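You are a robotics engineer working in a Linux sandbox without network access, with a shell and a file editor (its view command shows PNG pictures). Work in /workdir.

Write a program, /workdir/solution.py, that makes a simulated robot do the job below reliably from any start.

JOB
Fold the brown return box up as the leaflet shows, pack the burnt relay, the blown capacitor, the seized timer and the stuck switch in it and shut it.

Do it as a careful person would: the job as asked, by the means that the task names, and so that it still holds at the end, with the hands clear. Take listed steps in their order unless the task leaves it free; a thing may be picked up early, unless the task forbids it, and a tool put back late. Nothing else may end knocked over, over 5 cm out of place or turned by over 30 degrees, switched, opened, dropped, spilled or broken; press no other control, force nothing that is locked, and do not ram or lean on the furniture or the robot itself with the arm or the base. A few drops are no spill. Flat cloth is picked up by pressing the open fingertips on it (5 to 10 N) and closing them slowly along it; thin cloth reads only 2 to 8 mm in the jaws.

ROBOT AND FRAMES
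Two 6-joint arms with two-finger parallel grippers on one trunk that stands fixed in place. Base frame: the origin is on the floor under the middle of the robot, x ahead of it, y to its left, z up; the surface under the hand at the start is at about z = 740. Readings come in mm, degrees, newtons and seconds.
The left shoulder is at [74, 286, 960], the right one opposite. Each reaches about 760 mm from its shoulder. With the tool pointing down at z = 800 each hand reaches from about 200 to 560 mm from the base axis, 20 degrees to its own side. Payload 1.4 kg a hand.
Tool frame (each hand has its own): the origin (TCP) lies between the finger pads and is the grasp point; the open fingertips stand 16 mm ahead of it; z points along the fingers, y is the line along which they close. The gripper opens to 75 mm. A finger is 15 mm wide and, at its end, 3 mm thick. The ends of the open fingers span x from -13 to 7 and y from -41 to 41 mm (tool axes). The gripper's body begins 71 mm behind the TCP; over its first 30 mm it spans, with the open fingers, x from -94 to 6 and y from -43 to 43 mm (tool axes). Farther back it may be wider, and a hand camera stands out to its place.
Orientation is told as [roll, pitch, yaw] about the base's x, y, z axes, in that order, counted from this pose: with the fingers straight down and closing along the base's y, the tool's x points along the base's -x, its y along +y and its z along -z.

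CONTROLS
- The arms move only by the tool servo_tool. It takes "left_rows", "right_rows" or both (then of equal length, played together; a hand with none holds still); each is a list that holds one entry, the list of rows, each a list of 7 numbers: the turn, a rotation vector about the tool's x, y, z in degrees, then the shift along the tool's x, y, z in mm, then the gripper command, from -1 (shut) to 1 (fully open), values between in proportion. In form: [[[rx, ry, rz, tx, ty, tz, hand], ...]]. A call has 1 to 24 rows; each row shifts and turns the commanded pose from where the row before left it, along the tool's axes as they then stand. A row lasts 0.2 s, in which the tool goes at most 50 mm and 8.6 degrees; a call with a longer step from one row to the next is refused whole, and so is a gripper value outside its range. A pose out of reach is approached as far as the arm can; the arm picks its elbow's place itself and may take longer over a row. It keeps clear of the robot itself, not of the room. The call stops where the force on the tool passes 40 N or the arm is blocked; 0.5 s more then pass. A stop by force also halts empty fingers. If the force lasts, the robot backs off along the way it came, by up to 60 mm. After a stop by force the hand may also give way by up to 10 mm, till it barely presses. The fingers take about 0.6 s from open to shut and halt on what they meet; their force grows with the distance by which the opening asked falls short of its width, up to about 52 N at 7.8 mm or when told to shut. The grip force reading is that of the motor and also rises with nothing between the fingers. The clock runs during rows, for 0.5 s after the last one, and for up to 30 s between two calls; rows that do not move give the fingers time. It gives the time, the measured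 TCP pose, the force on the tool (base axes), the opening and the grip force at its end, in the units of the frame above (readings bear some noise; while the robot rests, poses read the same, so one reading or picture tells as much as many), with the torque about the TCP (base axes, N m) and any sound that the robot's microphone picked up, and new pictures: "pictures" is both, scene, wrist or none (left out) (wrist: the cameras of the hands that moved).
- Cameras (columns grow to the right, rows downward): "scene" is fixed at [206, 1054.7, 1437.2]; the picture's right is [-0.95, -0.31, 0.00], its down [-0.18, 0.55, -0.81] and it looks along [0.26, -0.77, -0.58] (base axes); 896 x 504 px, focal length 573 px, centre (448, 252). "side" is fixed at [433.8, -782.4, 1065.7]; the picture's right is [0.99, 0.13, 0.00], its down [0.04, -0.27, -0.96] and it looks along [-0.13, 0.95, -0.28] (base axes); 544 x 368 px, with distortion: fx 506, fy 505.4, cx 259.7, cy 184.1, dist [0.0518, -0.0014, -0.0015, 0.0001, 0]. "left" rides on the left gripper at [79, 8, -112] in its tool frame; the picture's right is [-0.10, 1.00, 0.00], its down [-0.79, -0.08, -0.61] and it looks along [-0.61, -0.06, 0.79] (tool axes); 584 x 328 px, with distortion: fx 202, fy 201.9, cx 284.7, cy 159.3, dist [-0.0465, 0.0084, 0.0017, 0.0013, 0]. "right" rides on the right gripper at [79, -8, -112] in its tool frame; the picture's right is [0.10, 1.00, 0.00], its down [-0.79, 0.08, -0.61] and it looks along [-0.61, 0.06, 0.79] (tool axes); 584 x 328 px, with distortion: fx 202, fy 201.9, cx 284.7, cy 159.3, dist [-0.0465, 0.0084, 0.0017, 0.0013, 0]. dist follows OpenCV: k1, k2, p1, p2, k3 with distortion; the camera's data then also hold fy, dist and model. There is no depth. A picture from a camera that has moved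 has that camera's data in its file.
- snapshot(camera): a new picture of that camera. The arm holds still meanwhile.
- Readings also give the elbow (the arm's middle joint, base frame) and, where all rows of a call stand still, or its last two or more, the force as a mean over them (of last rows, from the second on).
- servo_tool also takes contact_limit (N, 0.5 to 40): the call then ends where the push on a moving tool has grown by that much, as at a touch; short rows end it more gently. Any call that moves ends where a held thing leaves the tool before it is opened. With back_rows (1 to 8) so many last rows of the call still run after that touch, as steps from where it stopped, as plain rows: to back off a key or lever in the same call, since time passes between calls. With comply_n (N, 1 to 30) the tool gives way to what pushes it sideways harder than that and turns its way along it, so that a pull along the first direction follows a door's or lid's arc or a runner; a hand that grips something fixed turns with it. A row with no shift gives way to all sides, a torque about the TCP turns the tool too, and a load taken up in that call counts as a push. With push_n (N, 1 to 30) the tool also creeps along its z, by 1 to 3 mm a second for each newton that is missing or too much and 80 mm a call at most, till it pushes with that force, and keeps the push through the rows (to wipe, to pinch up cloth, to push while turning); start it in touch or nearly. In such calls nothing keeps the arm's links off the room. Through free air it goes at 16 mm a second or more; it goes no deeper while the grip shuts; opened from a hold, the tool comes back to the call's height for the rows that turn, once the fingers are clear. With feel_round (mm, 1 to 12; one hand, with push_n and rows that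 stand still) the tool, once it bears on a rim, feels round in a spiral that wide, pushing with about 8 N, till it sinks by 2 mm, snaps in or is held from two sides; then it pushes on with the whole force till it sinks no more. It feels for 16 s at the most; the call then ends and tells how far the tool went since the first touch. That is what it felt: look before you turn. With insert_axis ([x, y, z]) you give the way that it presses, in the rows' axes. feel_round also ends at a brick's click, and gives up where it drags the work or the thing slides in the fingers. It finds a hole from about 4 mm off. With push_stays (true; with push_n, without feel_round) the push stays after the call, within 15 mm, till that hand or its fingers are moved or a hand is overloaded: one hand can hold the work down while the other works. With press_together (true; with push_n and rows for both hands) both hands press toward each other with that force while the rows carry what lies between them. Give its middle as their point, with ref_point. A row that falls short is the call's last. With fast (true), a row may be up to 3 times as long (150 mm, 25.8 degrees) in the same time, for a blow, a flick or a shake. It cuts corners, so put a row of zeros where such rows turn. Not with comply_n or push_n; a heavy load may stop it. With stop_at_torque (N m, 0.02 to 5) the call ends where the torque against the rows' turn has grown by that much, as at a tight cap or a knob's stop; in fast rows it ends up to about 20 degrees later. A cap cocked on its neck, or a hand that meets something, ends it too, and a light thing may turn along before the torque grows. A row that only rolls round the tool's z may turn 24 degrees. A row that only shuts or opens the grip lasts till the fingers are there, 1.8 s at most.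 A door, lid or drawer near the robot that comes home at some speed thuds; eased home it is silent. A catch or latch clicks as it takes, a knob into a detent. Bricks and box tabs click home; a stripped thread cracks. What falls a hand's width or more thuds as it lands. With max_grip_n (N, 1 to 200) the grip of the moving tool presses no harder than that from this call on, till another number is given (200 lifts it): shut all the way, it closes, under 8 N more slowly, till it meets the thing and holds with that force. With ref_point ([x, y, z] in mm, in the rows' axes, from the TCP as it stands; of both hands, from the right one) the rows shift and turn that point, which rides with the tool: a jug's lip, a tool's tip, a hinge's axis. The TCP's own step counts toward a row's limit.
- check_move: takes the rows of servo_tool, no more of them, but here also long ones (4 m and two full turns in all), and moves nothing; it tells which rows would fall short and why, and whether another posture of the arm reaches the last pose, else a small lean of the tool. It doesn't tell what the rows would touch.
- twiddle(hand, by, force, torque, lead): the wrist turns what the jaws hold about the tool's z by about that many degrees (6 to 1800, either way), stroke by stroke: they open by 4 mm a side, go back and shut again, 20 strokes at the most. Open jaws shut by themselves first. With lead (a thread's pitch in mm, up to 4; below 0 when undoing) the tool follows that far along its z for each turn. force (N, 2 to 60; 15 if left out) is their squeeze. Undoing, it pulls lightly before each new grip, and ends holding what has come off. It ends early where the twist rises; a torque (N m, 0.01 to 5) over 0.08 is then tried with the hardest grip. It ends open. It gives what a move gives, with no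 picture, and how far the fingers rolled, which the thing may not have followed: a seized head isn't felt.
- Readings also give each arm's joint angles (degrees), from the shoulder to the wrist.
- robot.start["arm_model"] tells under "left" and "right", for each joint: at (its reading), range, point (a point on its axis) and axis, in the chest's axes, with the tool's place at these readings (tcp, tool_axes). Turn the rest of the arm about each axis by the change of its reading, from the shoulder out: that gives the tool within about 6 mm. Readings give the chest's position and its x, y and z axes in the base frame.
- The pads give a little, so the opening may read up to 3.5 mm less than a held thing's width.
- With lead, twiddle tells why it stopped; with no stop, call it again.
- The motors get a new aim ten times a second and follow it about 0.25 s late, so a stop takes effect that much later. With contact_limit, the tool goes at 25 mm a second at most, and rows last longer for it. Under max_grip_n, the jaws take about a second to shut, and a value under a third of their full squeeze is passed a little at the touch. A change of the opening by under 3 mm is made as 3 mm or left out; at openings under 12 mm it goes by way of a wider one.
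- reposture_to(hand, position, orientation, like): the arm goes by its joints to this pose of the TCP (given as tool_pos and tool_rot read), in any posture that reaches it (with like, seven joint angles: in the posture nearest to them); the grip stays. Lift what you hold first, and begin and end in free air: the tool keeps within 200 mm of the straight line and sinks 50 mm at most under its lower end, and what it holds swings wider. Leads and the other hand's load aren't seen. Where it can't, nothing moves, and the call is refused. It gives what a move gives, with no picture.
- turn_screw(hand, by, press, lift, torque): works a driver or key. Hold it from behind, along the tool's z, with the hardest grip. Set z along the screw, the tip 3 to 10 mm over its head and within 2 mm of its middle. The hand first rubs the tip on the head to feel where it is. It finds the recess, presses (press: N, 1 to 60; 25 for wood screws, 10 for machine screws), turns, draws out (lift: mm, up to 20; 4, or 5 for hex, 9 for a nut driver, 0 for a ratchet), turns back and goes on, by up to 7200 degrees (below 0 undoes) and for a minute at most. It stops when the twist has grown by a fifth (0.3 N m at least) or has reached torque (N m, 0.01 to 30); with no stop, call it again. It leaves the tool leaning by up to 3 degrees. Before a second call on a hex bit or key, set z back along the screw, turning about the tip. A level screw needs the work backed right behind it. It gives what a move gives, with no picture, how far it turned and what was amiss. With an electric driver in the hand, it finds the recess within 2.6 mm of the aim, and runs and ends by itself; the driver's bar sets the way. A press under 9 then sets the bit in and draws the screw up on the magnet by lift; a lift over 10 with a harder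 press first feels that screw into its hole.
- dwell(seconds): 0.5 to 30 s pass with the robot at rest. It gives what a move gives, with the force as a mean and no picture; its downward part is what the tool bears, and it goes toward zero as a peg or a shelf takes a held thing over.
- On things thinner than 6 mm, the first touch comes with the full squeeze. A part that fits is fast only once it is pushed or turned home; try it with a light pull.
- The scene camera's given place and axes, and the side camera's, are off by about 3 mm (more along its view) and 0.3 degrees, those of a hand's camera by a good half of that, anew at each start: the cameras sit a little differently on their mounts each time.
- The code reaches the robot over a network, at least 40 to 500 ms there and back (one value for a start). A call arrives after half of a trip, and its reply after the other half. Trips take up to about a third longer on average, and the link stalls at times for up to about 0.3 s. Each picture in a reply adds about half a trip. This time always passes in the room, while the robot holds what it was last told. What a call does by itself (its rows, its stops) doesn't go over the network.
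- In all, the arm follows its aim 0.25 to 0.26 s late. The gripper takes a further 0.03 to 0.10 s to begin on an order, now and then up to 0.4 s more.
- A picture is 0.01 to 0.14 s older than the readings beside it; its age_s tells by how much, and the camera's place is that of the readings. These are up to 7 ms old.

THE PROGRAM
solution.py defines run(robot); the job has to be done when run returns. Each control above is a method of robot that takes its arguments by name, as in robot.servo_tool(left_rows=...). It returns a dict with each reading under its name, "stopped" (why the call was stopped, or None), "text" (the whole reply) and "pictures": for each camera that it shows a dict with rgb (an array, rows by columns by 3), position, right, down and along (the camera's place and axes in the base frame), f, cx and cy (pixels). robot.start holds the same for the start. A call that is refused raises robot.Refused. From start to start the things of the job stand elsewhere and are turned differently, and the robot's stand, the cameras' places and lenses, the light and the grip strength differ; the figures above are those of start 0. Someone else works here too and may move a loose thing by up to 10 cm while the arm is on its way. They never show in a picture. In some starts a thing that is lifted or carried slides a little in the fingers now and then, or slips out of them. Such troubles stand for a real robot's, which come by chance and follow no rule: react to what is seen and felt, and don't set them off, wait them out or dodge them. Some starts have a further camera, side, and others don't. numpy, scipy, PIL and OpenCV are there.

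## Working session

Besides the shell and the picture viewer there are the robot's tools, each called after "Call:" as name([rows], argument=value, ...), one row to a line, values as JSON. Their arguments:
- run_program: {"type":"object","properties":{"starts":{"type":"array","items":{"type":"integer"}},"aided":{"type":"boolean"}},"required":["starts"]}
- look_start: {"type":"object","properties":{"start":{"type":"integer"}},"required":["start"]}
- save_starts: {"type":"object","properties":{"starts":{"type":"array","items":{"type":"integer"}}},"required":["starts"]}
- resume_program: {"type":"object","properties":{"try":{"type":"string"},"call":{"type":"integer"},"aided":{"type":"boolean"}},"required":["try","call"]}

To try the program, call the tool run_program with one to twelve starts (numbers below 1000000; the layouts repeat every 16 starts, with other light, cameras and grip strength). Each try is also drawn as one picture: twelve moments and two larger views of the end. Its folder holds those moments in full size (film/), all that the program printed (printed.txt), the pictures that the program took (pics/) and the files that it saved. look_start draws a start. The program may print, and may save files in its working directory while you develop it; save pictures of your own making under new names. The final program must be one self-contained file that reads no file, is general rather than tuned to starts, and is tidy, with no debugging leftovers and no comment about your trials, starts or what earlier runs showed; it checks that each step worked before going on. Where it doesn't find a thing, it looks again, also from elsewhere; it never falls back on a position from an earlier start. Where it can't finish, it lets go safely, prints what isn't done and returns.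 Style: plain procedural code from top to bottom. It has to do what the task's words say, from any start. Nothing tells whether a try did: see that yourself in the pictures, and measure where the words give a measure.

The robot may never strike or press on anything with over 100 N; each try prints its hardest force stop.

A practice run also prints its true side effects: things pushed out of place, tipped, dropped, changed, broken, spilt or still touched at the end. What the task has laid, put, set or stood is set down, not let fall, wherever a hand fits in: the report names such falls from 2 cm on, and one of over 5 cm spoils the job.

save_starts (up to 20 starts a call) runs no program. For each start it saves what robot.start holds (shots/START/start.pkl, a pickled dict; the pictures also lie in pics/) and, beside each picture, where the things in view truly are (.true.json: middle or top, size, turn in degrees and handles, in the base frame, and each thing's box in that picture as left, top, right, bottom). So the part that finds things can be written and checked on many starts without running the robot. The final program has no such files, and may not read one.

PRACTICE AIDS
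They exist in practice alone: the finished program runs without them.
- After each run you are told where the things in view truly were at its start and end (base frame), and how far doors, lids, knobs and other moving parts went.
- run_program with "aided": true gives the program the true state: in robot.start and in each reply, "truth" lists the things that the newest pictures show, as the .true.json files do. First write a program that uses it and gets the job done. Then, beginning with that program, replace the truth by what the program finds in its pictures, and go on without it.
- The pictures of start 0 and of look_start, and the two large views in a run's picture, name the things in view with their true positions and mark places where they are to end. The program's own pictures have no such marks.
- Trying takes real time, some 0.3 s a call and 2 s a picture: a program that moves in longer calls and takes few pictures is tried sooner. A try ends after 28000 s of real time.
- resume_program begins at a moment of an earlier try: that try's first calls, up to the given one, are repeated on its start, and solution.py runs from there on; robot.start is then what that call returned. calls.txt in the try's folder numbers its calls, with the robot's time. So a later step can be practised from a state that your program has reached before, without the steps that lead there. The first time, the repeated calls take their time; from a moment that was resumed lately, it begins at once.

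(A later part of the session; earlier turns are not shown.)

Call:
run_program(starts=[176,177,179,180,181,183,184,185,187,189,190,191], aided=true)

```text
start 176: the program ran to its end; ended at 1204 s after 539 calls; force stops 0; side effects: none; picture: runs/064_start176/film.png
truly, at the start (base frame, mm): brown return box middle [341.0, 112.0, 741.0], turned -86.0 degrees; burnt relay middle [310.0, -73.0, 750.0], turned 96.0 degrees; brown return box inside top [342.0, 112.0, 743.0], turned -86.0 degrees; blown capacitor middle [442.0, -248.0, 750.0], turned -79.0 degrees; seized timer middle [530.0, -114.0, 751.0], turned 115.0 degrees; stuck switch middle [207.0, -96.0, 750.0], turned -111.0 degrees; brown return box front wall middle [235.0, 105.0, 741.0], turned to -0.0 degrees (shut 90.0, open 0.0); brown return box wall top middle [207.0, 104.0, 741.0], turned to -0.0 degrees (shut 90.0, open 0.0); brown return box right side middle [348.0, -4.0, 741.0], turned to 0.0 degrees (shut 90.0, open 0.0); brown return box left side middle [333.0, 228.0, 741.0], turned to 0.0 degrees (shut 90.0, open 0.0); brown return box inner wall middle [179.0, 102.0, 741.0], turned to 0.0 degrees (shut 90.0, open 0.0); brown return box right front ear middle [241.0, -11.0, 741.0], turned to -0.0 degrees (shut 90.0, open 0.0); brown return box left front ear middle [226.0, 221.0, 741.0], turned to -0.0 degrees (shut 90.0, open 0.0); brown return box back wall middle [447.0, 119.0, 741.0], turned to -0.0 degrees (shut 90.0, open 0.0); brown return box right back ear middle [454.0, 3.0, 741.0], turned to 0.0 degrees (shut 90.0, open 0.0); brown return box left back ear middle [439.0, 234.0, 741.0], turned to 0.0 degrees (shut 90.0, open 0.0)
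truly, at the end (base frame, mm): brown return box middle [388.0, -130.0, 741.0], turned 4.0 degrees; burnt relay middle [348.0, -166.0, 753.0], turned 6.0 degrees; brown return box inside top [388.0, -128.0, 743.0], turned 4.0 degrees; blown capacitor middle [421.0, -105.0, 753.0], turned 6.0 degrees; seized timer middle [431.0, -159.0, 754.0], turned 5.0 degrees; stuck switch middle [342.0, -110.0, 753.0], turned -175.0 degrees; brown return box left front ear middle [332.0, -212.0, 766.0], turned to 89.6 degrees (shut 90.0, open 0.0); brown return box wall top middle [394.0, -208.0, 791.0], turned to 90.3 degrees (shut 90.0, open 0.0); brown return box front wall middle [394.0, -211.0, 766.0], turned to 89.4 degrees (shut 90.0, open 0.0); brown return box inner wall middle [394.0, -204.0, 766.0], turned to 88.9 degrees (shut 90.0, open 0.0); brown return box left side middle [297.0, -136.0, 766.0], turned to 89.3 degrees (shut 90.0, open 0.0); brown return box right front ear middle [456.0, -204.0, 765.0], turned to 89.6 degrees (shut 90.0, open 0.0); brown return box left lid wing middle [297.0, -60.0, 852.0], turned to 93.4 degrees (shut 90.0, open 0.0); brown return box lid flap middle [384.0, -65.0, 943.0], turned to 23.7 degrees (shut 90.0, open 0.0); brown return box left back ear middle [319.0, -56.0, 766.0], turned to 88.2 degrees (shut 90.0, open 0.0); brown return box lid middle [382.0, -35.0, 853.0], turned to 54.1 degrees (shut 90.0, open 0.0)
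truly, parts that move: brown return box front wall turns from 90 (shut) to 0 (open) degrees: -0 at the start, -0 to 90.7 on the way, 89.4 at the end; brown return box wall top turns from 90 (shut) to 0 (open) degrees: -0 at the start, -0 to 98.5 on the way, 90.3 at the end; brown return box right side turns from 90 (shut) to 0 (open) degrees: 0 at the start, 0 to 161.7 on the way, 91.1 at the end; brown return box left side turns from 90 (shut) to 0 (open) degrees: 0 at the start, 0 to 161.5 on the way, 89.3 at the end; brown return box inner wall turns from 90 (shut) to 0 (open) degrees: 0 at the start, 0 to 111.6 on the way, 88.9 at the end; brown return box right front ear turns from 90 (shut) to 0 (open) degrees: -0 at the start, -78.4 to 172 on the way, 89.6 at the end; brown return box left front ear turns from 90 (shut) to 0 (open) degrees: -0 at the start, -78.5 to 171.4 on the way, 89.6 at the end; brown return box back wall turns from 90 (shut) to 0 (open) degrees: -0 at the start, -0 to 90.5 on the way, 49.7 at the end
Trouble when trying to bend the right side: the right side did not bend.
Trouble when trying to fold in the left back ear: the left back ear does not stay in.
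Trouble when trying to shut the lid: the lid does not stay shut.
Trouble when trying to shut the lid: the lid does not stay shut.
Trouble when trying to shut the lid: the box is not as it should be.
Not done: shut the lid.
0:0/0s 1:0/172s 2:73/36s 3:89/58s 4:115/58s 5:148/62s 6:179/38s 7:194/36s 8:209/39s 9:225/98s 10:264/111s 11:312/16s 12:321/88s 13:364/88s 14:408/48s 15:430/24s 16:440/105s 17:493/113s FAILED  real 3856

start 177: the program ran to its end; ended at 469 s after 210 calls; force stops 0; side effects: none; picture: runs/064_start177/film.png
truly, at the start (base frame, mm): brown return box middle [501.0, 103.0, 741.0], turned 3.0 degrees; burnt relay middle [472.0, -161.0, 750.0], turned 86.0 degrees; brown return box inside top [501.0, 104.0, 743.0], turned 3.0 degrees; blown capacitor middle [412.0, -331.0, 750.0], turned -109.0 degrees; seized timer middle [698.0, -195.0, 751.0], turned 71.0 degrees; stuck switch middle [430.0, -251.0, 750.0], turned 54.0 degrees; brown return box left side middle [385.0, 97.0, 741.0], turned to 0.0 degrees (shut 90.0, open 0.0); brown return box left front ear middle [390.0, -10.0, 741.0], turned to -0.0 degrees (shut 90.0, open 0.0); brown return box left back ear middle [381.0, 203.0, 741.0], turned to 0.0 degrees (shut 90.0, open 0.0); brown return box front wall middle [506.0, -3.0, 741.0], turned to -0.0 degrees (shut 90.0, open 0.0); brown return box wall top middle [507.0, -31.0, 741.0], turned to -0.0 degrees (shut 90.0, open 0.0); brown return box inner wall middle [509.0, -59.0, 741.0], turned to 0.0 degrees (shut 90.0, open 0.0); brown return box back wall middle [496.0, 209.0, 741.0], turned to -0.0 degrees (shut 90.0, open 0.0); brown return box left lid wing middle [386.0, 308.0, 741.0], turned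 to 0.0 degrees (shut 90.0, open 0.0); brown return box lid middle [492.0, 310.0, 741.0], turned to 0.0 degrees (shut 90.0, open 0.0); brown return box right side middle [617.0, 108.0, 741.0], turned to 0.0 degrees (shut 90.0, open 0.0)
truly, at the end (base frame, mm): brown return box middle [408.0, -85.0, 742.0], turned -78.0 degrees; burnt relay middle [618.0, -335.0, 750.0], turned 1.0 degrees; brown return box inside top [410.0, -85.0, 743.0], turned -78.0 degrees; blown capacitor middle [546.0, -265.0, 750.0], turned 0.0 degrees; seized timer middle [621.0, -262.0, 751.0], turned 1.0 degrees; stuck switch middle [552.0, -334.0, 750.0], turned 2.0 degrees; brown return box right front ear middle [327.0, -220.0, 749.0], turned to 0.1 degrees (shut 90.0, open 0.0); brown return box inner wall middle [250.0, -118.0, 741.0], turned to -0.1 degrees (shut 90.0, open 0.0); brown return box right side middle [432.0, -198.0, 749.0], turned to 17.1 degrees (shut 90.0, open 0.0); brown return box wall top middle [277.0, -113.0, 742.0], turned to -0.2 degrees (shut 90.0, open 0.0); brown return box front wall middle [304.0, -107.0, 742.0], turned to -0.4 degrees (shut 90.0, open 0.0); brown return box right back ear middle [535.0, -176.0, 749.0], turned to 0.4 degrees (shut 90.0, open 0.0)
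truly, parts that move: brown return box left side turns from 90 (shut) to 0 (open) degrees: 0 at the start, 0 to 72.4 on the way, 38.5 at the end; brown return box left front ear turns from 90 (shut) to 0 (open) degrees: -0 at the start, -0.1 to 0.3 on the way, -0.1 at the end; brown return box left back ear turns from 90 (shut) to 0 (open) degrees: 0 at the start, -1.4 to 0.3 on the way, -1.4 at the end; brown return box front wall turns from 90 (shut) to 0 (open) degrees: -0 at the start, -0.4 to 1.9 on the way, -0.4 at the end; brown return box wall top turns from 90 (shut) to 0 (open) degrees: -0 at the start, -0.2 to -0 on the way, -0.2 at the end; brown return box inner wall turns from 90 (shut) to 0 (open) degrees: 0 at the start, -0.1 to 0 on the way, -0.1 at the end; brown return box back wall turns from 90 (shut) to 0 (open) degrees: -0 at the start, -0 to 20.3 on the way, 2 at the end; brown return box left lid wing turns from 90 (shut) to 0 (open) degrees: 0 at the start, 0 to 6.4 on the way, 1.4 at the end
Trouble when trying to bend the right side: the right side did not bend.
Trouble when trying to bend the right side: the right side did not bend.
Trouble when trying to bend the right side: the box has been moved.
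Not done: bend the right side, raise the left side, raise the right side, fold in the right front ear, fold in
0:0/0s 1:0/322s 2:141/33s 3:157/101s FAILED  real 1415

start 179: the program ran to its end; ended at 1005 s after 458 calls; force stops 3, the hardest at 40 N; side effects: none; picture: runs/064_start179/film.png
truly, at the start (base frame, mm): brown return box middle [396.0, 269.0, 741.0], turned -72.0 degrees; burnt relay middle [429.0, -23.0, 750.0], turned 74.0 degrees; brown return box inside top [397.0, 269.0, 743.0], turned -72.0 degrees; blown capacitor middle [494.0, -51.0, 750.0], turned -79.0 degrees; seized timer middle [365.0, -216.0, 751.0], turned 179.0 degrees; stuck switch middle [517.0, 78.0, 750.0], turned -93.0 degrees; brown return box front wall middle [294.0, 236.0, 741.0], turned to -0.0 degrees (shut 90.0, open 0.0); brown return box wall top middle [268.0, 228.0, 741.0], turned to -0.0 degrees (shut 90.0, open 0.0); brown return box inner wall middle [242.0, 220.0, 741.0], turned to -0.0 degrees (shut 90.0, open 0.0); brown return box left front ear middle [258.0, 347.0, 741.0], turned to -0.0 degrees (shut 90.0, open 0.0); brown return box right front ear middle [328.0, 125.0, 741.0], turned to -0.0 degrees (shut 90.0, open 0.0); brown return box left side middle [360.0, 379.0, 741.0], turned to 0.0 degrees (shut 90.0, open 0.0); brown return box right side middle [431.0, 158.0, 741.0], turned to 0.0 degrees (shut 90.0, open 0.0); brown return box back wall middle [497.0, 301.0, 741.0], turned to -0.0 degrees (shut 90.0, open 0.0); brown return box left back ear middle [461.0, 411.0, 741.0], turned to 0.0 degrees (shut 90.0, open 0.0); brown return box right back ear middle [531.0, 190.0, 741.0], turned to 0.0 degrees (shut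 90.0, open 0.0)
truly, at the end (base frame, mm): brown return box middle [394.0, -133.0, 741.0], turned -5.0 degrees; burnt relay middle [366.0, -163.0, 753.0], turned 85.0 degrees; brown return box inside top [394.0, -131.0, 743.0], turned -5.0 degrees; blown capacitor middle [449.0, -167.0, 753.0], turned 176.0 degrees; seized timer middle [442.0, -109.0, 754.0], turned 175.0 degrees; stuck switch middle [359.0, -100.0, 753.0], turned 176.0 degrees; brown return box left front ear middle [324.0, -205.0, 766.0], turned to 89.6 degrees (shut 90.0, open 0.0); brown return box wall top middle [387.0, -211.0, 790.0], turned to 92.1 degrees (shut 90.0, open 0.0); brown return box front wall middle [386.0, -215.0, 766.0], turned to 89.4 degrees (shut 90.0, open 0.0); brown return box inner wall middle [387.0, -207.0, 766.0], turned to 87.1 degrees (shut 90.0, open 0.0); brown return box left side middle [302.0, -125.0, 766.0], turned to 89.4 degrees (shut 90.0, open 0.0); brown return box right front ear middle [448.0, -217.0, 765.0], turned to 89.6 degrees (shut 90.0, open 0.0); brown return box left lid wing middle [314.0, -49.0, 852.0], turned to 90.7 degrees (shut 90.0, open 0.0); brown return box lid flap middle [400.0, -67.0, 944.0], turned to 18.6 degrees (shut 90.0, open 0.0); brown return box right side middle [484.0, -141.0, 766.0], turned to 91.5 degrees (shut 90.0, open 0.0); brown return box left back ear middle [337.0, -48.0, 766.0], turned to 87.6 degrees (shut 90.0, open 0.0)
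truly, parts that move: brown return box front wall turns from 90 (shut) to 0 (open) degrees: -0 at the start, -0.1 to 91.1 on the way, 89.4 at the end; brown return box wall top turns from 90 (shut) to 0 (open) degrees: -0 at the start, -0.1 to 97.7 on the way, 92.1 at the end; brown return box inner wall turns from 90 (shut) to 0 (open) degrees: -0 at the start, -0 to 108 on the way, 87.1 at the end; brown return box left front ear turns from 90 (shut) to 0 (open) degrees: -0 at the start, -53.1 to 172 on the way, 89.6 at the end; brown return box right front ear turns from 90 (shut) to 0 (open) degrees: -0 at the start, -78.1 to 167.3 on the way, 89.6 at the end; brown return box left side turns from 90 (shut) to 0 (open) degrees: 0 at the start, 0 to 154.2 on the way, 89.4 at the end; brown return box right side turns from 90 (shut) to 0 (open) degrees: 0 at the start, 0 to 161.7 on the way, 91.5 at the end; brown return box back wall turns from 90 (shut) to 0 (open) degrees: -0 at the start, -0 to 90.6 on the way, 82.7 at the end
Trouble when trying to shut the lid: the lid does not stay shut.
Trouble when trying to shut the lid: the lid does not stay shut.
Trouble when trying to shut the lid: the lid does not stay shut.
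Not done: shut the lid.
0:0/0s 1:0/171s 2:70/35s 3:86/21s 4:97/56s 5:128/28s 6:144/36s 7:159/34s 8:174/35s 9:189/35s 10:204/99s 11:251/16s 12:260/49s 13:286/52s 14:312/46s 15:334/22s 16:344/98s 17:397/166s FAILED  real 3370

start 180: the program ran to its end; ended at 326 s after 139 calls; force stops 0; side effects: none; picture: runs/064_start180/film.png
truly, at the start (base frame, mm): brown return box middle [395.0, 129.0, 741.0], turned -90.0 degrees; burnt relay middle [224.0, -179.0, 750.0], turned 71.0 degrees; brown return box inside top [397.0, 129.0, 743.0], turned -90.0 degrees; blown capacitor middle [380.0, -103.0, 750.0], turned -75.0 degrees; seized timer middle [334.0, -288.0, 751.0], turned -14.0 degrees; stuck switch middle [219.0, -88.0, 750.0], turned -77.0 degrees; brown return box front wall middle [289.0, 128.0, 741.0], turned to -0.0 degrees (shut 90.0, open 0.0); brown return box wall top middle [261.0, 128.0, 741.0], turned to -0.0 degrees (shut 90.0, open 0.0); brown return box inner wall middle [233.0, 128.0, 741.0], turned to 0.0 degrees (shut 90.0, open 0.0); brown return box left front ear middle [287.0, 244.0, 741.0], turned to -0.0 degrees (shut 90.0, open 0.0); brown return box right front ear middle [289.0, 12.0, 741.0], turned to -0.0 degrees (shut 90.0, open 0.0); brown return box left side middle [394.0, 245.0, 741.0], turned to 0.0 degrees (shut 90.0, open 0.0); brown return box right side middle [396.0, 13.0, 741.0], turned to 0.0 degrees (shut 90.0, open 0.0); brown return box back wall middle [501.0, 130.0, 741.0], turned to -0.0 degrees (shut 90.0, open 0.0); brown return box left back ear middle [500.0, 246.0, 741.0], turned to 0.0 degrees (shut 90.0, open 0.0); brown return box right back ear middle [502.0, 14.0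, 741.0], turned to 0.0 degrees (shut 90.0, open 0.0)
truly, at the end (base frame, mm): brown return box middle [388.0, -106.0, 742.0], turned -85.0 degrees; burnt relay middle [548.0, -333.0, 750.0], turned 6.0 degrees; brown return box inside top [390.0, -106.0, 743.0], turned -85.0 degrees; blown capacitor middle [622.0, -332.0, 750.0], turned -175.0 degrees; seized timer middle [553.0, -260.0, 751.0], turned 5.0 degrees; stuck switch middle [612.0, -261.0, 750.0], turned -176.0 degrees; brown return box right front ear middle [290.0, -228.0, 753.0], turned to 0.7 degrees (shut 90.0, open 0.0); brown return box right side middle [397.0, -220.0, 752.0], turned to 26.1 degrees (shut 90.0, open 0.0); brown return box inner wall middle [227.0, -120.0, 742.0], turned to 0.1 degrees (shut 90.0, open 0.0); brown return box wall top middle [254.0, -118.0, 742.0], turned to 0.1 degrees (shut 90.0, open 0.0); brown return box front wall middle [282.0, -115.0, 742.0], turned to -0.1 degrees (shut 90.0, open 0.0); brown return box right back ear middle [503.0, -210.0, 752.0], turned to 0.5 degrees (shut 90.0, open 0.0); leaflet middle [623.0, 511.0, 873.0], turned -100.0 degrees
truly, parts that move: brown return box front wall turns from 90 (shut) to 0 (open) degrees: -0 at the start, -0.1 to 2.1 on the way, -0.1 at the end; brown return box wall top turns from 90 (shut) to 0 (open) degrees: -0 at the start, -0 to 0.1 on the way, 0.1 at the end; brown return box inner wall turns from 90 (shut) to 0 (open) degrees: 0 at the start, 0 to 0.1 on the way, 0.1 at the end; brown return box left front ear turns from 90 (shut) to 0 (open) degrees: -0 at the start, -0.1 to 1.6 on the way, -0.1 at the end; brown return box right front ear turns from 90 (shut) to 0 (open) degrees: -0 at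 the start, -0.1 to 0.7 on the way, 0.7 at the end; brown return box left side turns from 90 (shut) to 0 (open) degrees: 0 at the start, 0 to 75.9 on the way, 41.7 at the end; brown return box right side turns from 90 (shut) to 0 (open) degrees: 0 at the start, 0 to 53.6 on the way, 26.1 at the end; brown return box back wall turns from 90 (shut) to 0 (open) degrees: -0 at the start, -0 to 24.2 on the way, 3.1 at the end
Trouble when trying to bend the right side: the right side did not bend.
Trouble when trying to bend the right side: the box has been moved.
Trouble when trying to bend the right side: the box has been moved.
Not done: bend the right side, raise the left side, raise the right side, fold in the right front ear, fold in
0:0/0s 1:0/181s 2:76/23s 3:87/106s FAILED  real 974

start 181: the program ran to its end; ended at 1114 s after 575 calls; force stops 1, the hardest at 40 N; side effects: none; picture: runs/064_start181/film.png
truly, at the start (base frame, mm): brown return box middle [414.0, 271.0, 741.0], turned 53.0 degrees; burnt relay middle [538.0, -138.0, 750.0], turned -152.0 degrees; brown return box inside top [413.0, 272.0, 743.0], turned 53.0 degrees; blown capacitor middle [316.0, -166.0, 750.0], turned 126.0 degrees; seized timer middle [339.0, 56.0, 751.0], turned 178.0 degrees; stuck switch middle [296.0, -6.0, 750.0], turned -161.0 degrees; brown return box back wall middle [329.0, 334.0, 741.0], turned to -0.0 degrees (shut 90.0, open 0.0); brown return box left side middle [345.0, 178.0, 741.0], turned to 0.0 degrees (shut 90.0, open 0.0); brown return box left back ear middle [260.0, 241.0, 741.0], turned to 0.0 degrees (shut 90.0, open 0.0); brown return box front wall middle [499.0, 208.0, 741.0], turned to -0.0 degrees (shut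 90.0, open 0.0); brown return box right side middle [483.0, 364.0, 741.0], turned to 0.0 degrees (shut 90.0, open 0.0); brown return box left front ear middle [431.0, 114.0, 741.0], turned to -0.0 degrees (shut 90.0, open 0.0); brown return box right back ear middle [398.0, 427.0, 741.0], turned to 0.0 degrees (shut 90.0, open 0.0); brown return box lid middle [247.0, 394.0, 741.0], turned to 0.0 degrees (shut 90.0, open 0.0); brown return box wall top middle [522.0, 191.0, 741.0], turned to -0.0 degrees (shut 90.0, open 0.0); brown return box left lid wing middle [182.0, 311.0, 741.0], turned to 0.0 degrees (shut 90.0, open 0.0)
truly, at the end (base frame, mm): brown return box middle [411.0, -165.0, 741.0], turned -5.0 degrees; burnt relay middle [366.0, -133.0, 753.0], turned 171.0 degrees; brown return box inside top [411.0, -164.0, 743.0], turned -5.0 degrees; blown capacitor middle [365.0, -190.0, 753.0], turned -9.0 degrees; seized timer middle [472.0, -152.0, 754.0], turned 174.0 degrees; stuck switch middle [424.0, -193.0, 753.0], turned 91.0 degrees; brown return box left front ear middle [342.0, -238.0, 765.0], turned to 89.6 degrees (shut 90.0, open 0.0); brown return box wall top middle [404.0, -243.0, 791.0], turned to 82.3 degrees (shut 90.0, open 0.0); brown return box front wall middle [403.0, -247.0, 766.0], turned to 89.5 degrees (shut 90.0, open 0.0); brown return box inner wall middle [404.0, -240.0, 767.0], turned to 96.8 degrees (shut 90.0, open 0.0); brown return box left side middle [320.0, -157.0, 766.0], turned to 91.1 degrees (shut 90.0, open 0.0); brown return box right front ear middle [466.0, -249.0, 767.0], turned to 89.6 degrees (shut 90.0, open 0.0); brown return box left lid wing middle [333.0, -74.0, 856.0], turned to 92.7 degrees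 (shut 90.0, open 0.0); brown return box lid flap middle [418.0, -91.0, 941.0], turned to 51.1 degrees (shut 90.0, open 0.0); brown return box left back ear middle [355.0, -81.0, 765.0], turned to 88.0 degrees (shut 90.0, open 0.0); brown return box right side middle [502.0, -174.0, 766.0], turned to 88.8 degrees (shut 90.0, open 0.0)
truly, parts that move: brown return box back wall turns from 90 (shut) to 0 (open) degrees: -0 at the start, -0.5 to 90.5 on the way, 70.7 at the end; brown return box left side turns from 90 (shut) to 0 (open) degrees: 0 at the start, 0 to 161.6 on the way, 91.1 at the end; brown return box left back ear turns from 90 (shut) to 0 (open) degrees: 0 at the start, -78.9 to 170.8 on the way, 88 at the end; brown return box front wall turns from 90 (shut) to 0 (open) degrees: -0 at the start, -1.3 to 91.5 on the way, 89.5 at the end; brown return box right side turns from 90 (shut) to 0 (open) degrees: 0 at the start, 0 to 147.7 on the way, 88.8 at the end; brown return box left front ear turns from 90 (shut) to 0 (open) degrees: -0 at the start, -78.9 to 172 on the way, 89.6 at the end; brown return box right back ear turns from 90 (shut) to 0 (open) degrees: 0 at the start, -30.3 to 154.9 on the way, 88 at the end; brown return box lid turns from 90 (shut) to 0 (open) degrees: 0 at the start, -1.7 to 81 on the way, 57.1 at the end
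The box is folded, packed and shut.
0:0/0s 1:0/291s 2:134/32s 3:150/22s 4:163/75s 5:211/48s 6:240/33s 7:255/32s 8:270/32s 9:285/33s 10:300/104s 11:350/15s 12:359/77s 13:404/79s 14:448/43s 15:470/21s 16:480/129s 17:556/43s  real 3616

start 183: the program ran to its end; ended at 1317 s after 596 calls; force stops 5, the hardest at 40 N; side effects: none; picture: runs/064_start183/film.png
truly, at the start (base frame, mm): brown return box middle [387.0, 219.0, 741.0], turned -3.0 degrees; burnt relay middle [337.0, -135.0, 750.0], turned -179.0 degrees; brown return box inside top [387.0, 220.0, 743.0], turned -3.0 degrees; blown capacitor middle [487.0, -4.0, 750.0], turned 29.0 degrees; seized timer middle [271.0, 2.0, 751.0], turned 177.0 degrees; stuck switch middle [182.0, 100.0, 750.0], turned -120.0 degrees; brown return box left side middle [271.0, 225.0, 741.0], turned to 0.0 degrees (shut 90.0, open 0.0); brown return box left back ear middle [277.0, 331.0, 741.0], turned to 0.0 degrees (shut 90.0, open 0.0); brown return box back wall middle [393.0, 325.0, 741.0], turned to -0.0 degrees (shut 90.0, open 0.0); brown return box left front ear middle [265.0, 118.0, 741.0], turned to -0.0 degrees (shut 90.0, open 0.0); brown return box front wall middle [380.0, 113.0, 741.0], turned to -0.0 degrees (shut 90.0, open 0.0); brown return box wall top middle [379.0, 85.0, 741.0], turned to -0.0 degrees (shut 90.0, open 0.0); brown return box right side middle [503.0, 212.0, 741.0], turned to 0.0 degrees (shut 90.0, open 0.0); brown return box inner wall middle [377.0, 57.0, 741.0], turned to 0.0 degrees (shut 90.0, open 0.0); brown return box right back ear middle [508.0, 318.0, 741.0], turned to 0.0 degrees (shut 90.0, open 0.0); brown return box left lid wing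 middle [293.0, 435.0, 741.0], turned to 0.0 degrees (shut 90.0, open 0.0)
truly, at the end (base frame, mm): brown return box middle [311.0, -70.0, 741.0], turned -66.0 degrees; burnt relay middle [615.0, -263.0, 750.0], turned -174.0 degrees; brown return box inside top [312.0, -69.0, 743.0], turned -66.0 degrees; blown capacitor middle [544.0, -336.0, 750.0], turned 7.0 degrees; seized timer middle [622.0, -336.0, 751.0], turned 96.0 degrees; stuck switch middle [543.0, -263.0, 750.0], turned -174.0 degrees; brown return box right front ear middle [265.0, -159.0, 766.0], turned to 89.6 degrees (shut 90.0, open 0.0); brown return box right side middle [348.0, -153.0, 766.0], turned to 90.5 degrees (shut 90.0, open 0.0); brown return box wall top middle [239.0, -103.0, 790.0], turned to 94.2 degrees (shut 90.0, open 0.0); brown return box front wall middle [236.0, -104.0, 766.0], turned to 89.5 degrees (shut 90.0, open 0.0); brown return box inner wall middle [243.0, -101.0, 766.0], turned to 85.0 degrees (shut 90.0, open 0.0); brown return box left front ear middle [214.0, -46.0, 765.0], turned to 89.6 degrees (shut 90.0, open 0.0); brown return box right back ear middle [408.0, -96.0, 766.0], turned to 89.7 degrees (shut 90.0, open 0.0); brown return box left lid wing middle [454.0, 102.0, 791.0], turned to 58.0 degrees (shut 90.0, open 0.0); brown return box left side middle [273.0, 13.0, 766.0], turned to 91.5 degrees (shut 90.0, open 0.0); leaflet middle [632.0, 545.0, 873.0], turned -91.0 degrees
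truly, parts that move: brown return box left side turns from 90 (shut) to 0 (open) degrees: 0 at the start, 0 to 161 on the way, 91.5 at the end; brown return box left back ear turns from 90 (shut) to 0 (open) degrees: 0 at the start, -77.6 to 152.9 on the way, 86 at the end; brown return box back wall turns from 90 (shut) to 0 (open) degrees: -0 at the start, -0 to 54.3 on the way, 15.7 at the end; brown return box left front ear turns from 90 (shut) to 0 (open) degrees: -0 at the start, -77.6 to 172 on the way, 89.6 at the end; brown return box front wall turns from 90 (shut) to 0 (open) degrees: -0 at the start, -0 to 91 on the way, 89.5 at the end; brown return box wall top turns from 90 (shut) to 0 (open) degrees: -0 at the start, -0.1 to 98.8 on the way, 94.2 at the end; brown return box right side turns from 90 (shut) to 0 (open) degrees: 0 at the start, 0 to 153.1 on the way, 90.5 at the end; brown return box inner wall turns from 90 (shut) to 0 (open) degrees: 0 at the start, 0 to 109.3 on the way, 85 at the end
Trouble when trying to bend the right side: the right side did not bend.
Trouble when trying to fold the left wing: the left wing does not stand.
Trouble when trying to fold the left wing: the left wing does not stand.
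Trouble when trying to fold the left wing: the left wing does not stand.
Not done: fold the left wing, fold the flap, raise the back wall, pack the parts, shut the lid.
0:0/0s 1:0/364s 2:151/36s 3:167/56s 4:193/88s 5:242/30s 6:258/60s 7:283/37s 8:298/37s 9:313/37s 10:328/118s 11:380/17s 12:389/87s 13:432/338s FAILED  real 4016

start 184: the program ran to its end; ended at 581 s after 289 calls; force stops 3, the hardest at 43 N; side effects: none; picture: runs/064_start184/film.png
truly, at the start (base frame, mm): brown return box middle [312.0, 97.0, 741.0], turned -94.0 degrees; burnt relay middle [457.0, -112.0, 750.0], turned 40.0 degrees; brown return box inside top [314.0, 97.0, 743.0], turned -94.0 degrees; blown capacitor middle [372.0, -146.0, 750.0], turned 150.0 degrees; seized timer middle [378.0, -219.0, 751.0], turned -89.0 degrees; stuck switch middle [259.0, -134.0, 750.0], turned 139.0 degrees; brown return box left side middle [321.0, 213.0, 741.0], turned to 0.0 degrees (shut 90.0, open 0.0); brown return box front wall middle [206.0, 106.0, 741.0], turned to -0.0 degrees (shut 90.0, open 0.0); brown return box back wall middle [418.0, 89.0, 741.0], turned to -0.0 degrees (shut 90.0, open 0.0); brown return box right side middle [303.0, -18.0, 741.0], turned to 0.0 degrees (shut 90.0, open 0.0); brown return box wall top middle [178.0, 108.0, 741.0], turned to -0.0 degrees (shut 90.0, open 0.0); brown return box left front ear middle [214.0, 221.0, 741.0], turned to -0.0 degrees (shut 90.0, open 0.0); brown return box left back ear middle [426.0, 205.0, 741.0], turned to 0.0 degrees (shut 90.0, open 0.0); brown return box inner wall middle [151.0, 110.0, 741.0], turned to -0.0 degrees (shut 90.0, open 0.0); brown return box right back ear middle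 [409.0, -26.0, 741.0], turned to 0.0 degrees (shut 90.0, open 0.0); brown return box right front ear middle [196.0, -10.0, 741.0], turned to -0.0 degrees (shut 90.0, open 0.0)
truly, at the end (base frame, mm): brown return box middle [377.0, -157.0, 741.0], turned -9.0 degrees; burnt relay middle [613.0, -260.0, 750.0], turned -3.0 degrees; brown return box inside top [378.0, -155.0, 743.0], turned -9.0 degrees; blown capacitor middle [630.0, -333.0, 750.0], turned 177.0 degrees; seized timer middle [549.0, -261.0, 751.0], turned -6.0 degrees; stuck switch middle [553.0, -332.0, 750.0], turned -3.0 degrees; brown return box wall top middle [360.0, -265.0, 784.0], turned to 56.7 degrees (shut 90.0, open 0.0); brown return box inner wall middle [364.0, -245.0, 802.0], turned to 33.4 degrees (shut 90.0, open 0.0); brown return box left front ear middle [301.0, -226.0, 769.0], turned to 87.3 degrees (shut 90.0, open 0.0); brown return box front wall middle [362.0, -252.0, 761.0], turned to 53.5 degrees (shut 90.0, open 0.0); brown return box right front ear middle [429.0, -246.0, 769.0], turned to 86.8 degrees (shut 90.0, open 0.0); brown return box left side middle [285.0, -143.0, 766.0], turned to 84.9 degrees (shut 90.0, open 0.0); brown return box right side middle [470.0, -172.0, 766.0], turned to 83.6 degrees (shut 90.0, open 0.0); brown return box left back ear middle [324.0, -69.0, 768.0], turned to 88.8 degrees (shut 90.0, open 0.0); brown return box lid flap middle [424.0, 143.0, 745.0], turned to -0.1 degrees (shut 90.0, open 0.0); brown return box left lid wing middle [305.0, 67.0, 745.0], turned to 1.2 degrees (shut 90.0, open 0.0)
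truly, parts that move: brown return box left side turns from 90 (shut) to 0 (open) degrees: 0 at the start, 0 to 155.3 on the way, 84.9 at the end; brown return box front wall turns from 90 (shut) to 0 (open) degrees: -0 at the start, -0 to 94.5 on the way, 53.5 at the end; brown return box back wall turns from 90 (shut) to 0 (open) degrees: -0 at the start, -0 to 18.6 on the way, 2.1 at the end; brown return box right side turns from 90 (shut) to 0 (open) degrees: 0 at the start, 0 to 150.3 on the way, 83.6 at the end; brown return box wall top turns from 90 (shut) to 0 (open) degrees: -0 at the start, -0.1 to 98.8 on the way, 56.7 at the end; brown return box left front ear turns from 90 (shut) to 0 (open) degrees: -0 at the start, -55 to 172 on the way, 87.3 at the end; brown return box left back ear turns from 90 (shut) to 0 (open) degrees: 0 at the start, -55 to 172 on the way, 88.8 at the end; brown return box inner wall turns from 90 (shut) to 0 (open) degrees: -0 at the start, -3.7 to 62 on the way, 33.4 at the end
Trouble when trying to fold the front wall: the inner wall did not roll in.
Trouble when trying to fold the front wall: the inner wall did not roll in.
Trouble when trying to fold the front wall: the inner wall did not roll in.
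Not done: fold the front wall, bend the back wall, fold the right wing, fold the left wing, fold the flap, rai
0:0/0s 1:0/125s 2:57/33s 3:73/20s 4:84/51s 5:118/26s 6:133/34s 7:148/34s 8:163/32s 9:178/33s 10:193/180s FAILED  real 1984

start 185: the program ran to its end; ended at 959 s after 524 calls; force stops 1, the hardest at 40 N; side effects: none; picture: runs/064_start185/film.png
truly, at the start (base frame, mm): brown return box middle [347.0, 311.0, 741.0], turned -97.0 degrees; burnt relay middle [203.0, 123.0, 750.0], turned 79.0 degrees; brown return box inside top [349.0, 311.0, 743.0], turned -97.0 degrees; blown capacitor middle [440.0, -155.0, 750.0], turned -32.0 degrees; seized timer middle [348.0, 54.0, 751.0], turned 68.0 degrees; stuck switch middle [312.0, -46.0, 750.0], turned 175.0 degrees; brown return box front wall middle [242.0, 325.0, 741.0], turned to -0.0 degrees (shut 90.0, open 0.0); brown return box wall top middle [214.0, 329.0, 741.0], turned to -0.0 degrees (shut 90.0, open 0.0); brown return box inner wall middle [187.0, 332.0, 741.0], turned to 0.0 degrees (shut 90.0, open 0.0); brown return box right side middle [332.0, 196.0, 741.0], turned to 0.0 degrees (shut 90.0, open 0.0); brown return box right front ear middle [225.0, 210.0, 741.0], turned to -0.0 degrees (shut 90.0, open 0.0); brown return box left side middle [362.0, 426.0, 741.0], turned to 0.0 degrees (shut 90.0, open 0.0); brown return box left front ear middle [256.0, 440.0, 741.0], turned to -0.0 degrees (shut 90.0, open 0.0); brown return box back wall middle [452.0, 297.0, 741.0], turned to -0.0 degrees (shut 90.0, open 0.0); brown return box right back ear middle [437.0, 182.0, 741.0], turned to 0.0 degrees (shut 90.0, open 0.0); brown return box left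 back ear middle [467.0, 412.0, 741.0], turned to 0.0 degrees (shut 90.0, open 0.0)
truly, at the end (base frame, mm): brown return box middle [393.0, -165.0, 741.0], turned 1.0 degrees; burnt relay middle [434.0, -136.0, 753.0], turned 1.0 degrees; brown return box inside top [393.0, -163.0, 743.0], turned 1.0 degrees; blown capacitor middle [354.0, -130.0, 753.0], turned -3.0 degrees; seized timer middle [436.0, -188.0, 754.0], turned -1.0 degrees; stuck switch middle [355.0, -192.0, 753.0], turned 95.0 degrees; brown return box left front ear middle [331.0, -244.0, 766.0], turned to 89.6 degrees (shut 90.0, open 0.0); brown return box wall top middle [394.0, -243.0, 790.0], turned to 92.5 degrees (shut 90.0, open 0.0); brown return box front wall middle [394.0, -247.0, 766.0], turned to 89.4 degrees (shut 90.0, open 0.0); brown return box inner wall middle [394.0, -240.0, 766.0], turned to 86.6 degrees (shut 90.0, open 0.0); brown return box left side middle [301.0, -166.0, 766.0], turned to 89.5 degrees (shut 90.0, open 0.0); brown return box right front ear middle [455.0, -243.0, 765.0], turned to 89.6 degrees (shut 90.0, open 0.0); brown return box left lid wing middle [306.0, -88.0, 852.0], turned to 91.9 degrees (shut 90.0, open 0.0); brown return box lid flap middle [392.0, -95.0, 945.0], turned to 18.9 degrees (shut 90.0, open 0.0); brown return box left back ear middle [328.0, -87.0, 766.0], turned to 88.4 degrees (shut 90.0, open 0.0); brown return box lid middle [392.0, -68.0, 853.0], turned to 53.4 degrees (shut 90.0, open 0.0)
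truly, parts that move: brown return box front wall turns from 90 (shut) to 0 (open) degrees: -0 at the start, -0 to 90.8 on the way, 89.4 at the end; brown return box wall top turns from 90 (shut) to 0 (open) degrees: -0 at the start, -0 to 98.6 on the way, 92.5 at the end; brown return box inner wall turns from 90 (shut) to 0 (open) degrees: 0 at the start, 0 to 110.2 on the way, 86.6 at the end; brown return box right side turns from 90 (shut) to 0 (open) degrees: 0 at the start, 0 to 161.7 on the way, 91.5 at the end; brown return box right front ear turns from 90 (shut) to 0 (open) degrees: -0 at the start, -78.9 to 171.2 on the way, 89.6 at the end; brown return box left side turns from 90 (shut) to 0 (open) degrees: 0 at the start, 0 to 162 on the way, 89.5 at the end; brown return box left front ear turns from 90 (shut) to 0 (open) degrees: -0 at the start, -78.9 to 172 on the way, 89.6 at the end; brown return box back wall turns from 90 (shut) to 0 (open) degrees: -0 at the start, -0 to 90.5 on the way, 82.6 at the end
Trouble when trying to shut the lid: the lid does not stay shut.
Trouble when trying to shut the lid: the box has been moved.
Trouble when trying to shut the lid: the lid does not stay shut.
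Not done: shut the lid.
0:0/0s 1:0/158s 2:82/30s 3:98/18s 4:109/70s 5:157/48s 6:186/32s 7:201/31s 8:216/31s 9:231/32s 10:246/117s 11:307/14s 12:317/44s 13:343/75s 14:389/41s 15:411/20s 16:421/87s 17:477/107s FAILED  real 3277

start 187: the program ran to its end; ended at 853 s after 451 calls; force stops 0; side effects: none; picture: runs/064_start187/film.png
truly, at the start (base frame, mm): brown return box middle [338.0, 290.0, 741.0], turned -108.0 degrees; burnt relay middle [219.0, 42.0, 750.0], turned 171.0 degrees; brown return box inside top [339.0, 290.0, 743.0], turned -108.0 degrees; blown capacitor middle [472.0, -237.0, 750.0], turned 168.0 degrees; seized timer middle [278.0, -219.0, 751.0], turned -40.0 degrees; stuck switch middle [384.0, 47.0, 750.0], turned -3.0 degrees; brown return box right side middle [302.0, 180.0, 741.0], turned to 0.0 degrees (shut 90.0, open 0.0); brown return box right back ear middle [403.0, 148.0, 741.0], turned to 0.0 degrees (shut 90.0, open 0.0); brown return box back wall middle [439.0, 258.0, 741.0], turned to -0.0 degrees (shut 90.0, open 0.0); brown return box right front ear middle [200.0, 213.0, 741.0], turned to -0.0 degrees (shut 90.0, open 0.0); brown return box front wall middle [237.0, 323.0, 741.0], turned to -0.0 degrees (shut 90.0, open 0.0); brown return box right lid wing middle [506.0, 125.0, 741.0], turned to 0.0 degrees (shut 90.0, open 0.0); brown return box wall top middle [210.0, 331.0, 741.0], turned to -0.0 degrees (shut 90.0, open 0.0); brown return box lid middle [535.0, 227.0, 741.0], turned to 0.0 degrees (shut 90.0, open 0.0); brown return box left side middle [373.0, 401.0, 741.0], turned to 0.0 degrees (shut 90.0, open 0.0); brown return box inner wall middle [184.0, 340.0, 741.0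], turned to 0.0 degrees (shut 90.0, open 0.0)
truly, at the end (base frame, mm): brown return box middle [390.0, -153.0, 741.0], turned -5.0 degrees; burnt relay middle [431.0, -194.0, 753.0], turned 175.0 degrees; brown return box inside top [390.0, -151.0, 743.0], turned -5.0 degrees; blown capacitor middle [429.0, -134.0, 753.0], turned 174.0 degrees; seized timer middle [351.0, -128.0, 754.0], turned -7.0 degrees; stuck switch middle [353.0, -183.0, 753.0], turned -5.0 degrees; brown return box left front ear middle [322.0, -226.0, 766.0], turned to 89.6 degrees (shut 90.0, open 0.0); brown return box wall top middle [383.0, -231.0, 791.0], turned to 86.0 degrees (shut 90.0, open 0.0); brown return box front wall middle [383.0, -235.0, 766.0], turned to 89.4 degrees (shut 90.0, open 0.0); brown return box inner wall middle [384.0, -228.0, 767.0], turned to 93.1 degrees (shut 90.0, open 0.0); brown return box left side middle [299.0, -145.0, 766.0], turned to 90.9 degrees (shut 90.0, open 0.0); brown return box right front ear middle [446.0, -237.0, 766.0], turned to 89.6 degrees (shut 90.0, open 0.0); brown return box lid flap middle [395.0, -99.0, 936.0], turned to 50.3 degrees (shut 90.0, open 0.0); brown return box left lid wing middle [311.0, -73.0, 852.0], turned to 92.6 degrees (shut 90.0, open 0.0); brown return box right side middle [482.0, -161.0, 766.0], turned to 89.1 degrees (shut 90.0, open 0.0); brown return box left back ear middle [334.0, -69.0, 766.0], turned to 87.9 degrees (shut 90.0, open 0.0)
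truly, parts that move: brown return box right side turns from 90 (shut) to 0 (open) degrees: 0 at the start, 0 to 160.8 on the way, 89.1 at the end; brown return box right back ear turns from 90 (shut) to 0 (open) degrees: 0 at the start, -77.8 to 172 on the way, 88.3 at the end; brown return box back wall turns from 90 (shut) to 0 (open) degrees: -0 at the start, -0 to 90.6 on the way, 62.5 at the end; brown return box right front ear turns from 90 (shut) to 0 (open) degrees: -0 at the start, -77.8 to 172 on the way, 89.6 at the end; brown return box front wall turns from 90 (shut) to 0 (open) degrees: -0 at the start, -0 to 90.5 on the way, 89.4 at the end; brown return box right lid wing turns from 90 (shut) to 0 (open) degrees: 0 at the start, 0 to 172 on the way, 93 at the end; brown return box wall top turns from 90 (shut) to 0 (open) degrees: -0 at the start, -0.1 to 97.9 on the way, 86 at the end; brown return box lid turns from 90 (shut) to 0 (open) degrees: 0 at the start, -1.5 to 88.5 on the way, 53.6 at the end
The box is folded, packed and shut.
0:0/0s 1:0/174s 2:86/31s 3:102/21s 4:115/49s 5:145/49s 6:175/32s 7:190/32s 8:205/31s 9:220/33s 10:235/95s 11:284/15s 12:294/46s 13:322/46s 14:347/42s 15:370/21s 16:380/88s 17:432/43s  real 2930

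start 189: the program ran to its end; ended at 985 s after 498 calls; force stops 1, the hardest at 40 N; side effects: none; picture: runs/064_start189/film.png
truly, at the start (base frame, mm): brown return box middle [308.0, 142.0, 741.0], turned -97.0 degrees; burnt relay middle [357.0, -78.0, 750.0], turned -112.0 degrees; brown return box inside top [310.0, 142.0, 743.0], turned -97.0 degrees; blown capacitor middle [322.0, -308.0, 750.0], turned 19.0 degrees; seized timer middle [426.0, -158.0, 751.0], turned 77.0 degrees; stuck switch middle [455.0, -299.0, 750.0], turned 106.0 degrees; brown return box right side middle [293.0, 27.0, 741.0], turned to 0.0 degrees (shut 90.0, open 0.0); brown return box back wall middle [413.0, 129.0, 741.0], turned to -0.0 degrees (shut 90.0, open 0.0); brown return box right back ear middle [398.0, 14.0, 741.0], turned to 0.0 degrees (shut 90.0, open 0.0); brown return box front wall middle [203.0, 156.0, 741.0], turned to -0.0 degrees (shut 90.0, open 0.0); brown return box right front ear middle [187.0, 41.0, 741.0], turned to -0.0 degrees (shut 90.0, open 0.0); brown return box wall top middle [175.0, 159.0, 741.0], turned to -0.0 degrees (shut 90.0, open 0.0); brown return box left side middle [323.0, 258.0, 741.0], turned to 0.0 degrees (shut 90.0, open 0.0); brown return box left back ear middle [428.0, 244.0, 741.0], turned to 0.0 degrees (shut 90.0, open 0.0); brown return box lid middle [514.0, 116.0, 741.0], turned to -0.0 degrees (shut 90.0, open 0.0); brown return box right lid wing middle [503.0, 11.0, 741.0], turned to 0.0 degrees (shut 90.0, open 0.0)
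truly, at the end (base frame, mm): brown return box middle [317.0, -71.0, 741.0], turned -76.0 degrees; burnt relay middle [617.0, -332.0, 750.0], turned 177.0 degrees; brown return box inside top [319.0, -71.0, 743.0], turned -76.0 degrees; blown capacitor middle [550.0, -263.0, 750.0], turned -5.0 degrees; seized timer middle [619.0, -260.0, 751.0], turned -5.0 degrees; stuck switch middle [560.0, -333.0, 750.0], turned -3.0 degrees; brown return box right side middle [339.0, -160.0, 766.0], turned to 90.4 degrees (shut 90.0, open 0.0); brown return box wall top middle [241.0, -90.0, 791.0], turned to 88.2 degrees (shut 90.0, open 0.0); brown return box front wall middle [238.0, -91.0, 766.0], turned to 89.4 degrees (shut 90.0, open 0.0); brown return box inner wall middle [245.0, -89.0, 767.0], turned to 90.9 degrees (shut 90.0, open 0.0); leaflet middle [581.0, 499.0, 873.0], turned -90.0 degrees; brown return box right back ear middle [410.0, -115.0, 766.0], turned to 87.3 degrees (shut 90.0, open 0.0); brown return box left front ear middle [227.0, -30.0, 765.0], turned to 89.6 degrees (shut 90.0, open 0.0); brown return box left side middle [296.0, 17.0, 766.0], turned to 91.5 degrees (shut 90.0, open 0.0)
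truly, parts that move: brown return box right side turns from 90 (shut) to 0 (open) degrees: 0 at the start, 0 to 160.9 on the way, 90.4 at the end; brown return box back wall turns from 90 (shut) to 0 (open) degrees: -0 at the start, -0 to 54 on the way, 15.3 at the end; brown return box right back ear turns from 90 (shut) to 0 (open) degrees: 0 at the start, -77.8 to 172 on the way, 87.3 at the end; brown return box front wall turns from 90 (shut) to 0 (open) degrees: -0 at the start, -0.3 to 90.6 on the way, 89.4 at the end; brown return box right front ear turns from 90 (shut) to 0 (open) degrees: -0 at the start, -77.8 to 172 on the way, 89.6 at the end; brown return box wall top turns from 90 (shut) to 0 (open) degrees: -0 at the start, -0.1 to 98 on the way, 88.2 at the end; brown return box left side turns from 90 (shut) to 0 (open) degrees: 0 at the start, 0 to 161.1 on the way, 91.5 at the end; brown return box left back ear turns from 90 (shut) to 0 (open) degrees: 0 at the start, -77.7 to 172 on the way, 87.3 at the end
Trouble when trying to bend the left side: the left side did not bend.
Trouble when trying to fold the left wing: the left wing does not stand.
Trouble when trying to fold the left wing: the left wing does not stand.
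Trouble when trying to fold the left wing: the left wing does not stand.
Not done: fold the left wing, fold the flap, raise the back wall, pack the parts, shut the lid.
0:0/0s 1:0/122s 2:55/64s 3:86/22s 4:99/91s 5:151/53s 6:182/52s 7:207/32s 8:222/33s 9:237/32s 10:252/104s 11:301/15s 12:311/46s 13:337/309s FAILED  real 3201

start 190: the program ran to its end; ended at 839 s after 402 calls; force stops 2, the hardest at 42 N; side effects: none; picture: runs/064_start190/film.png
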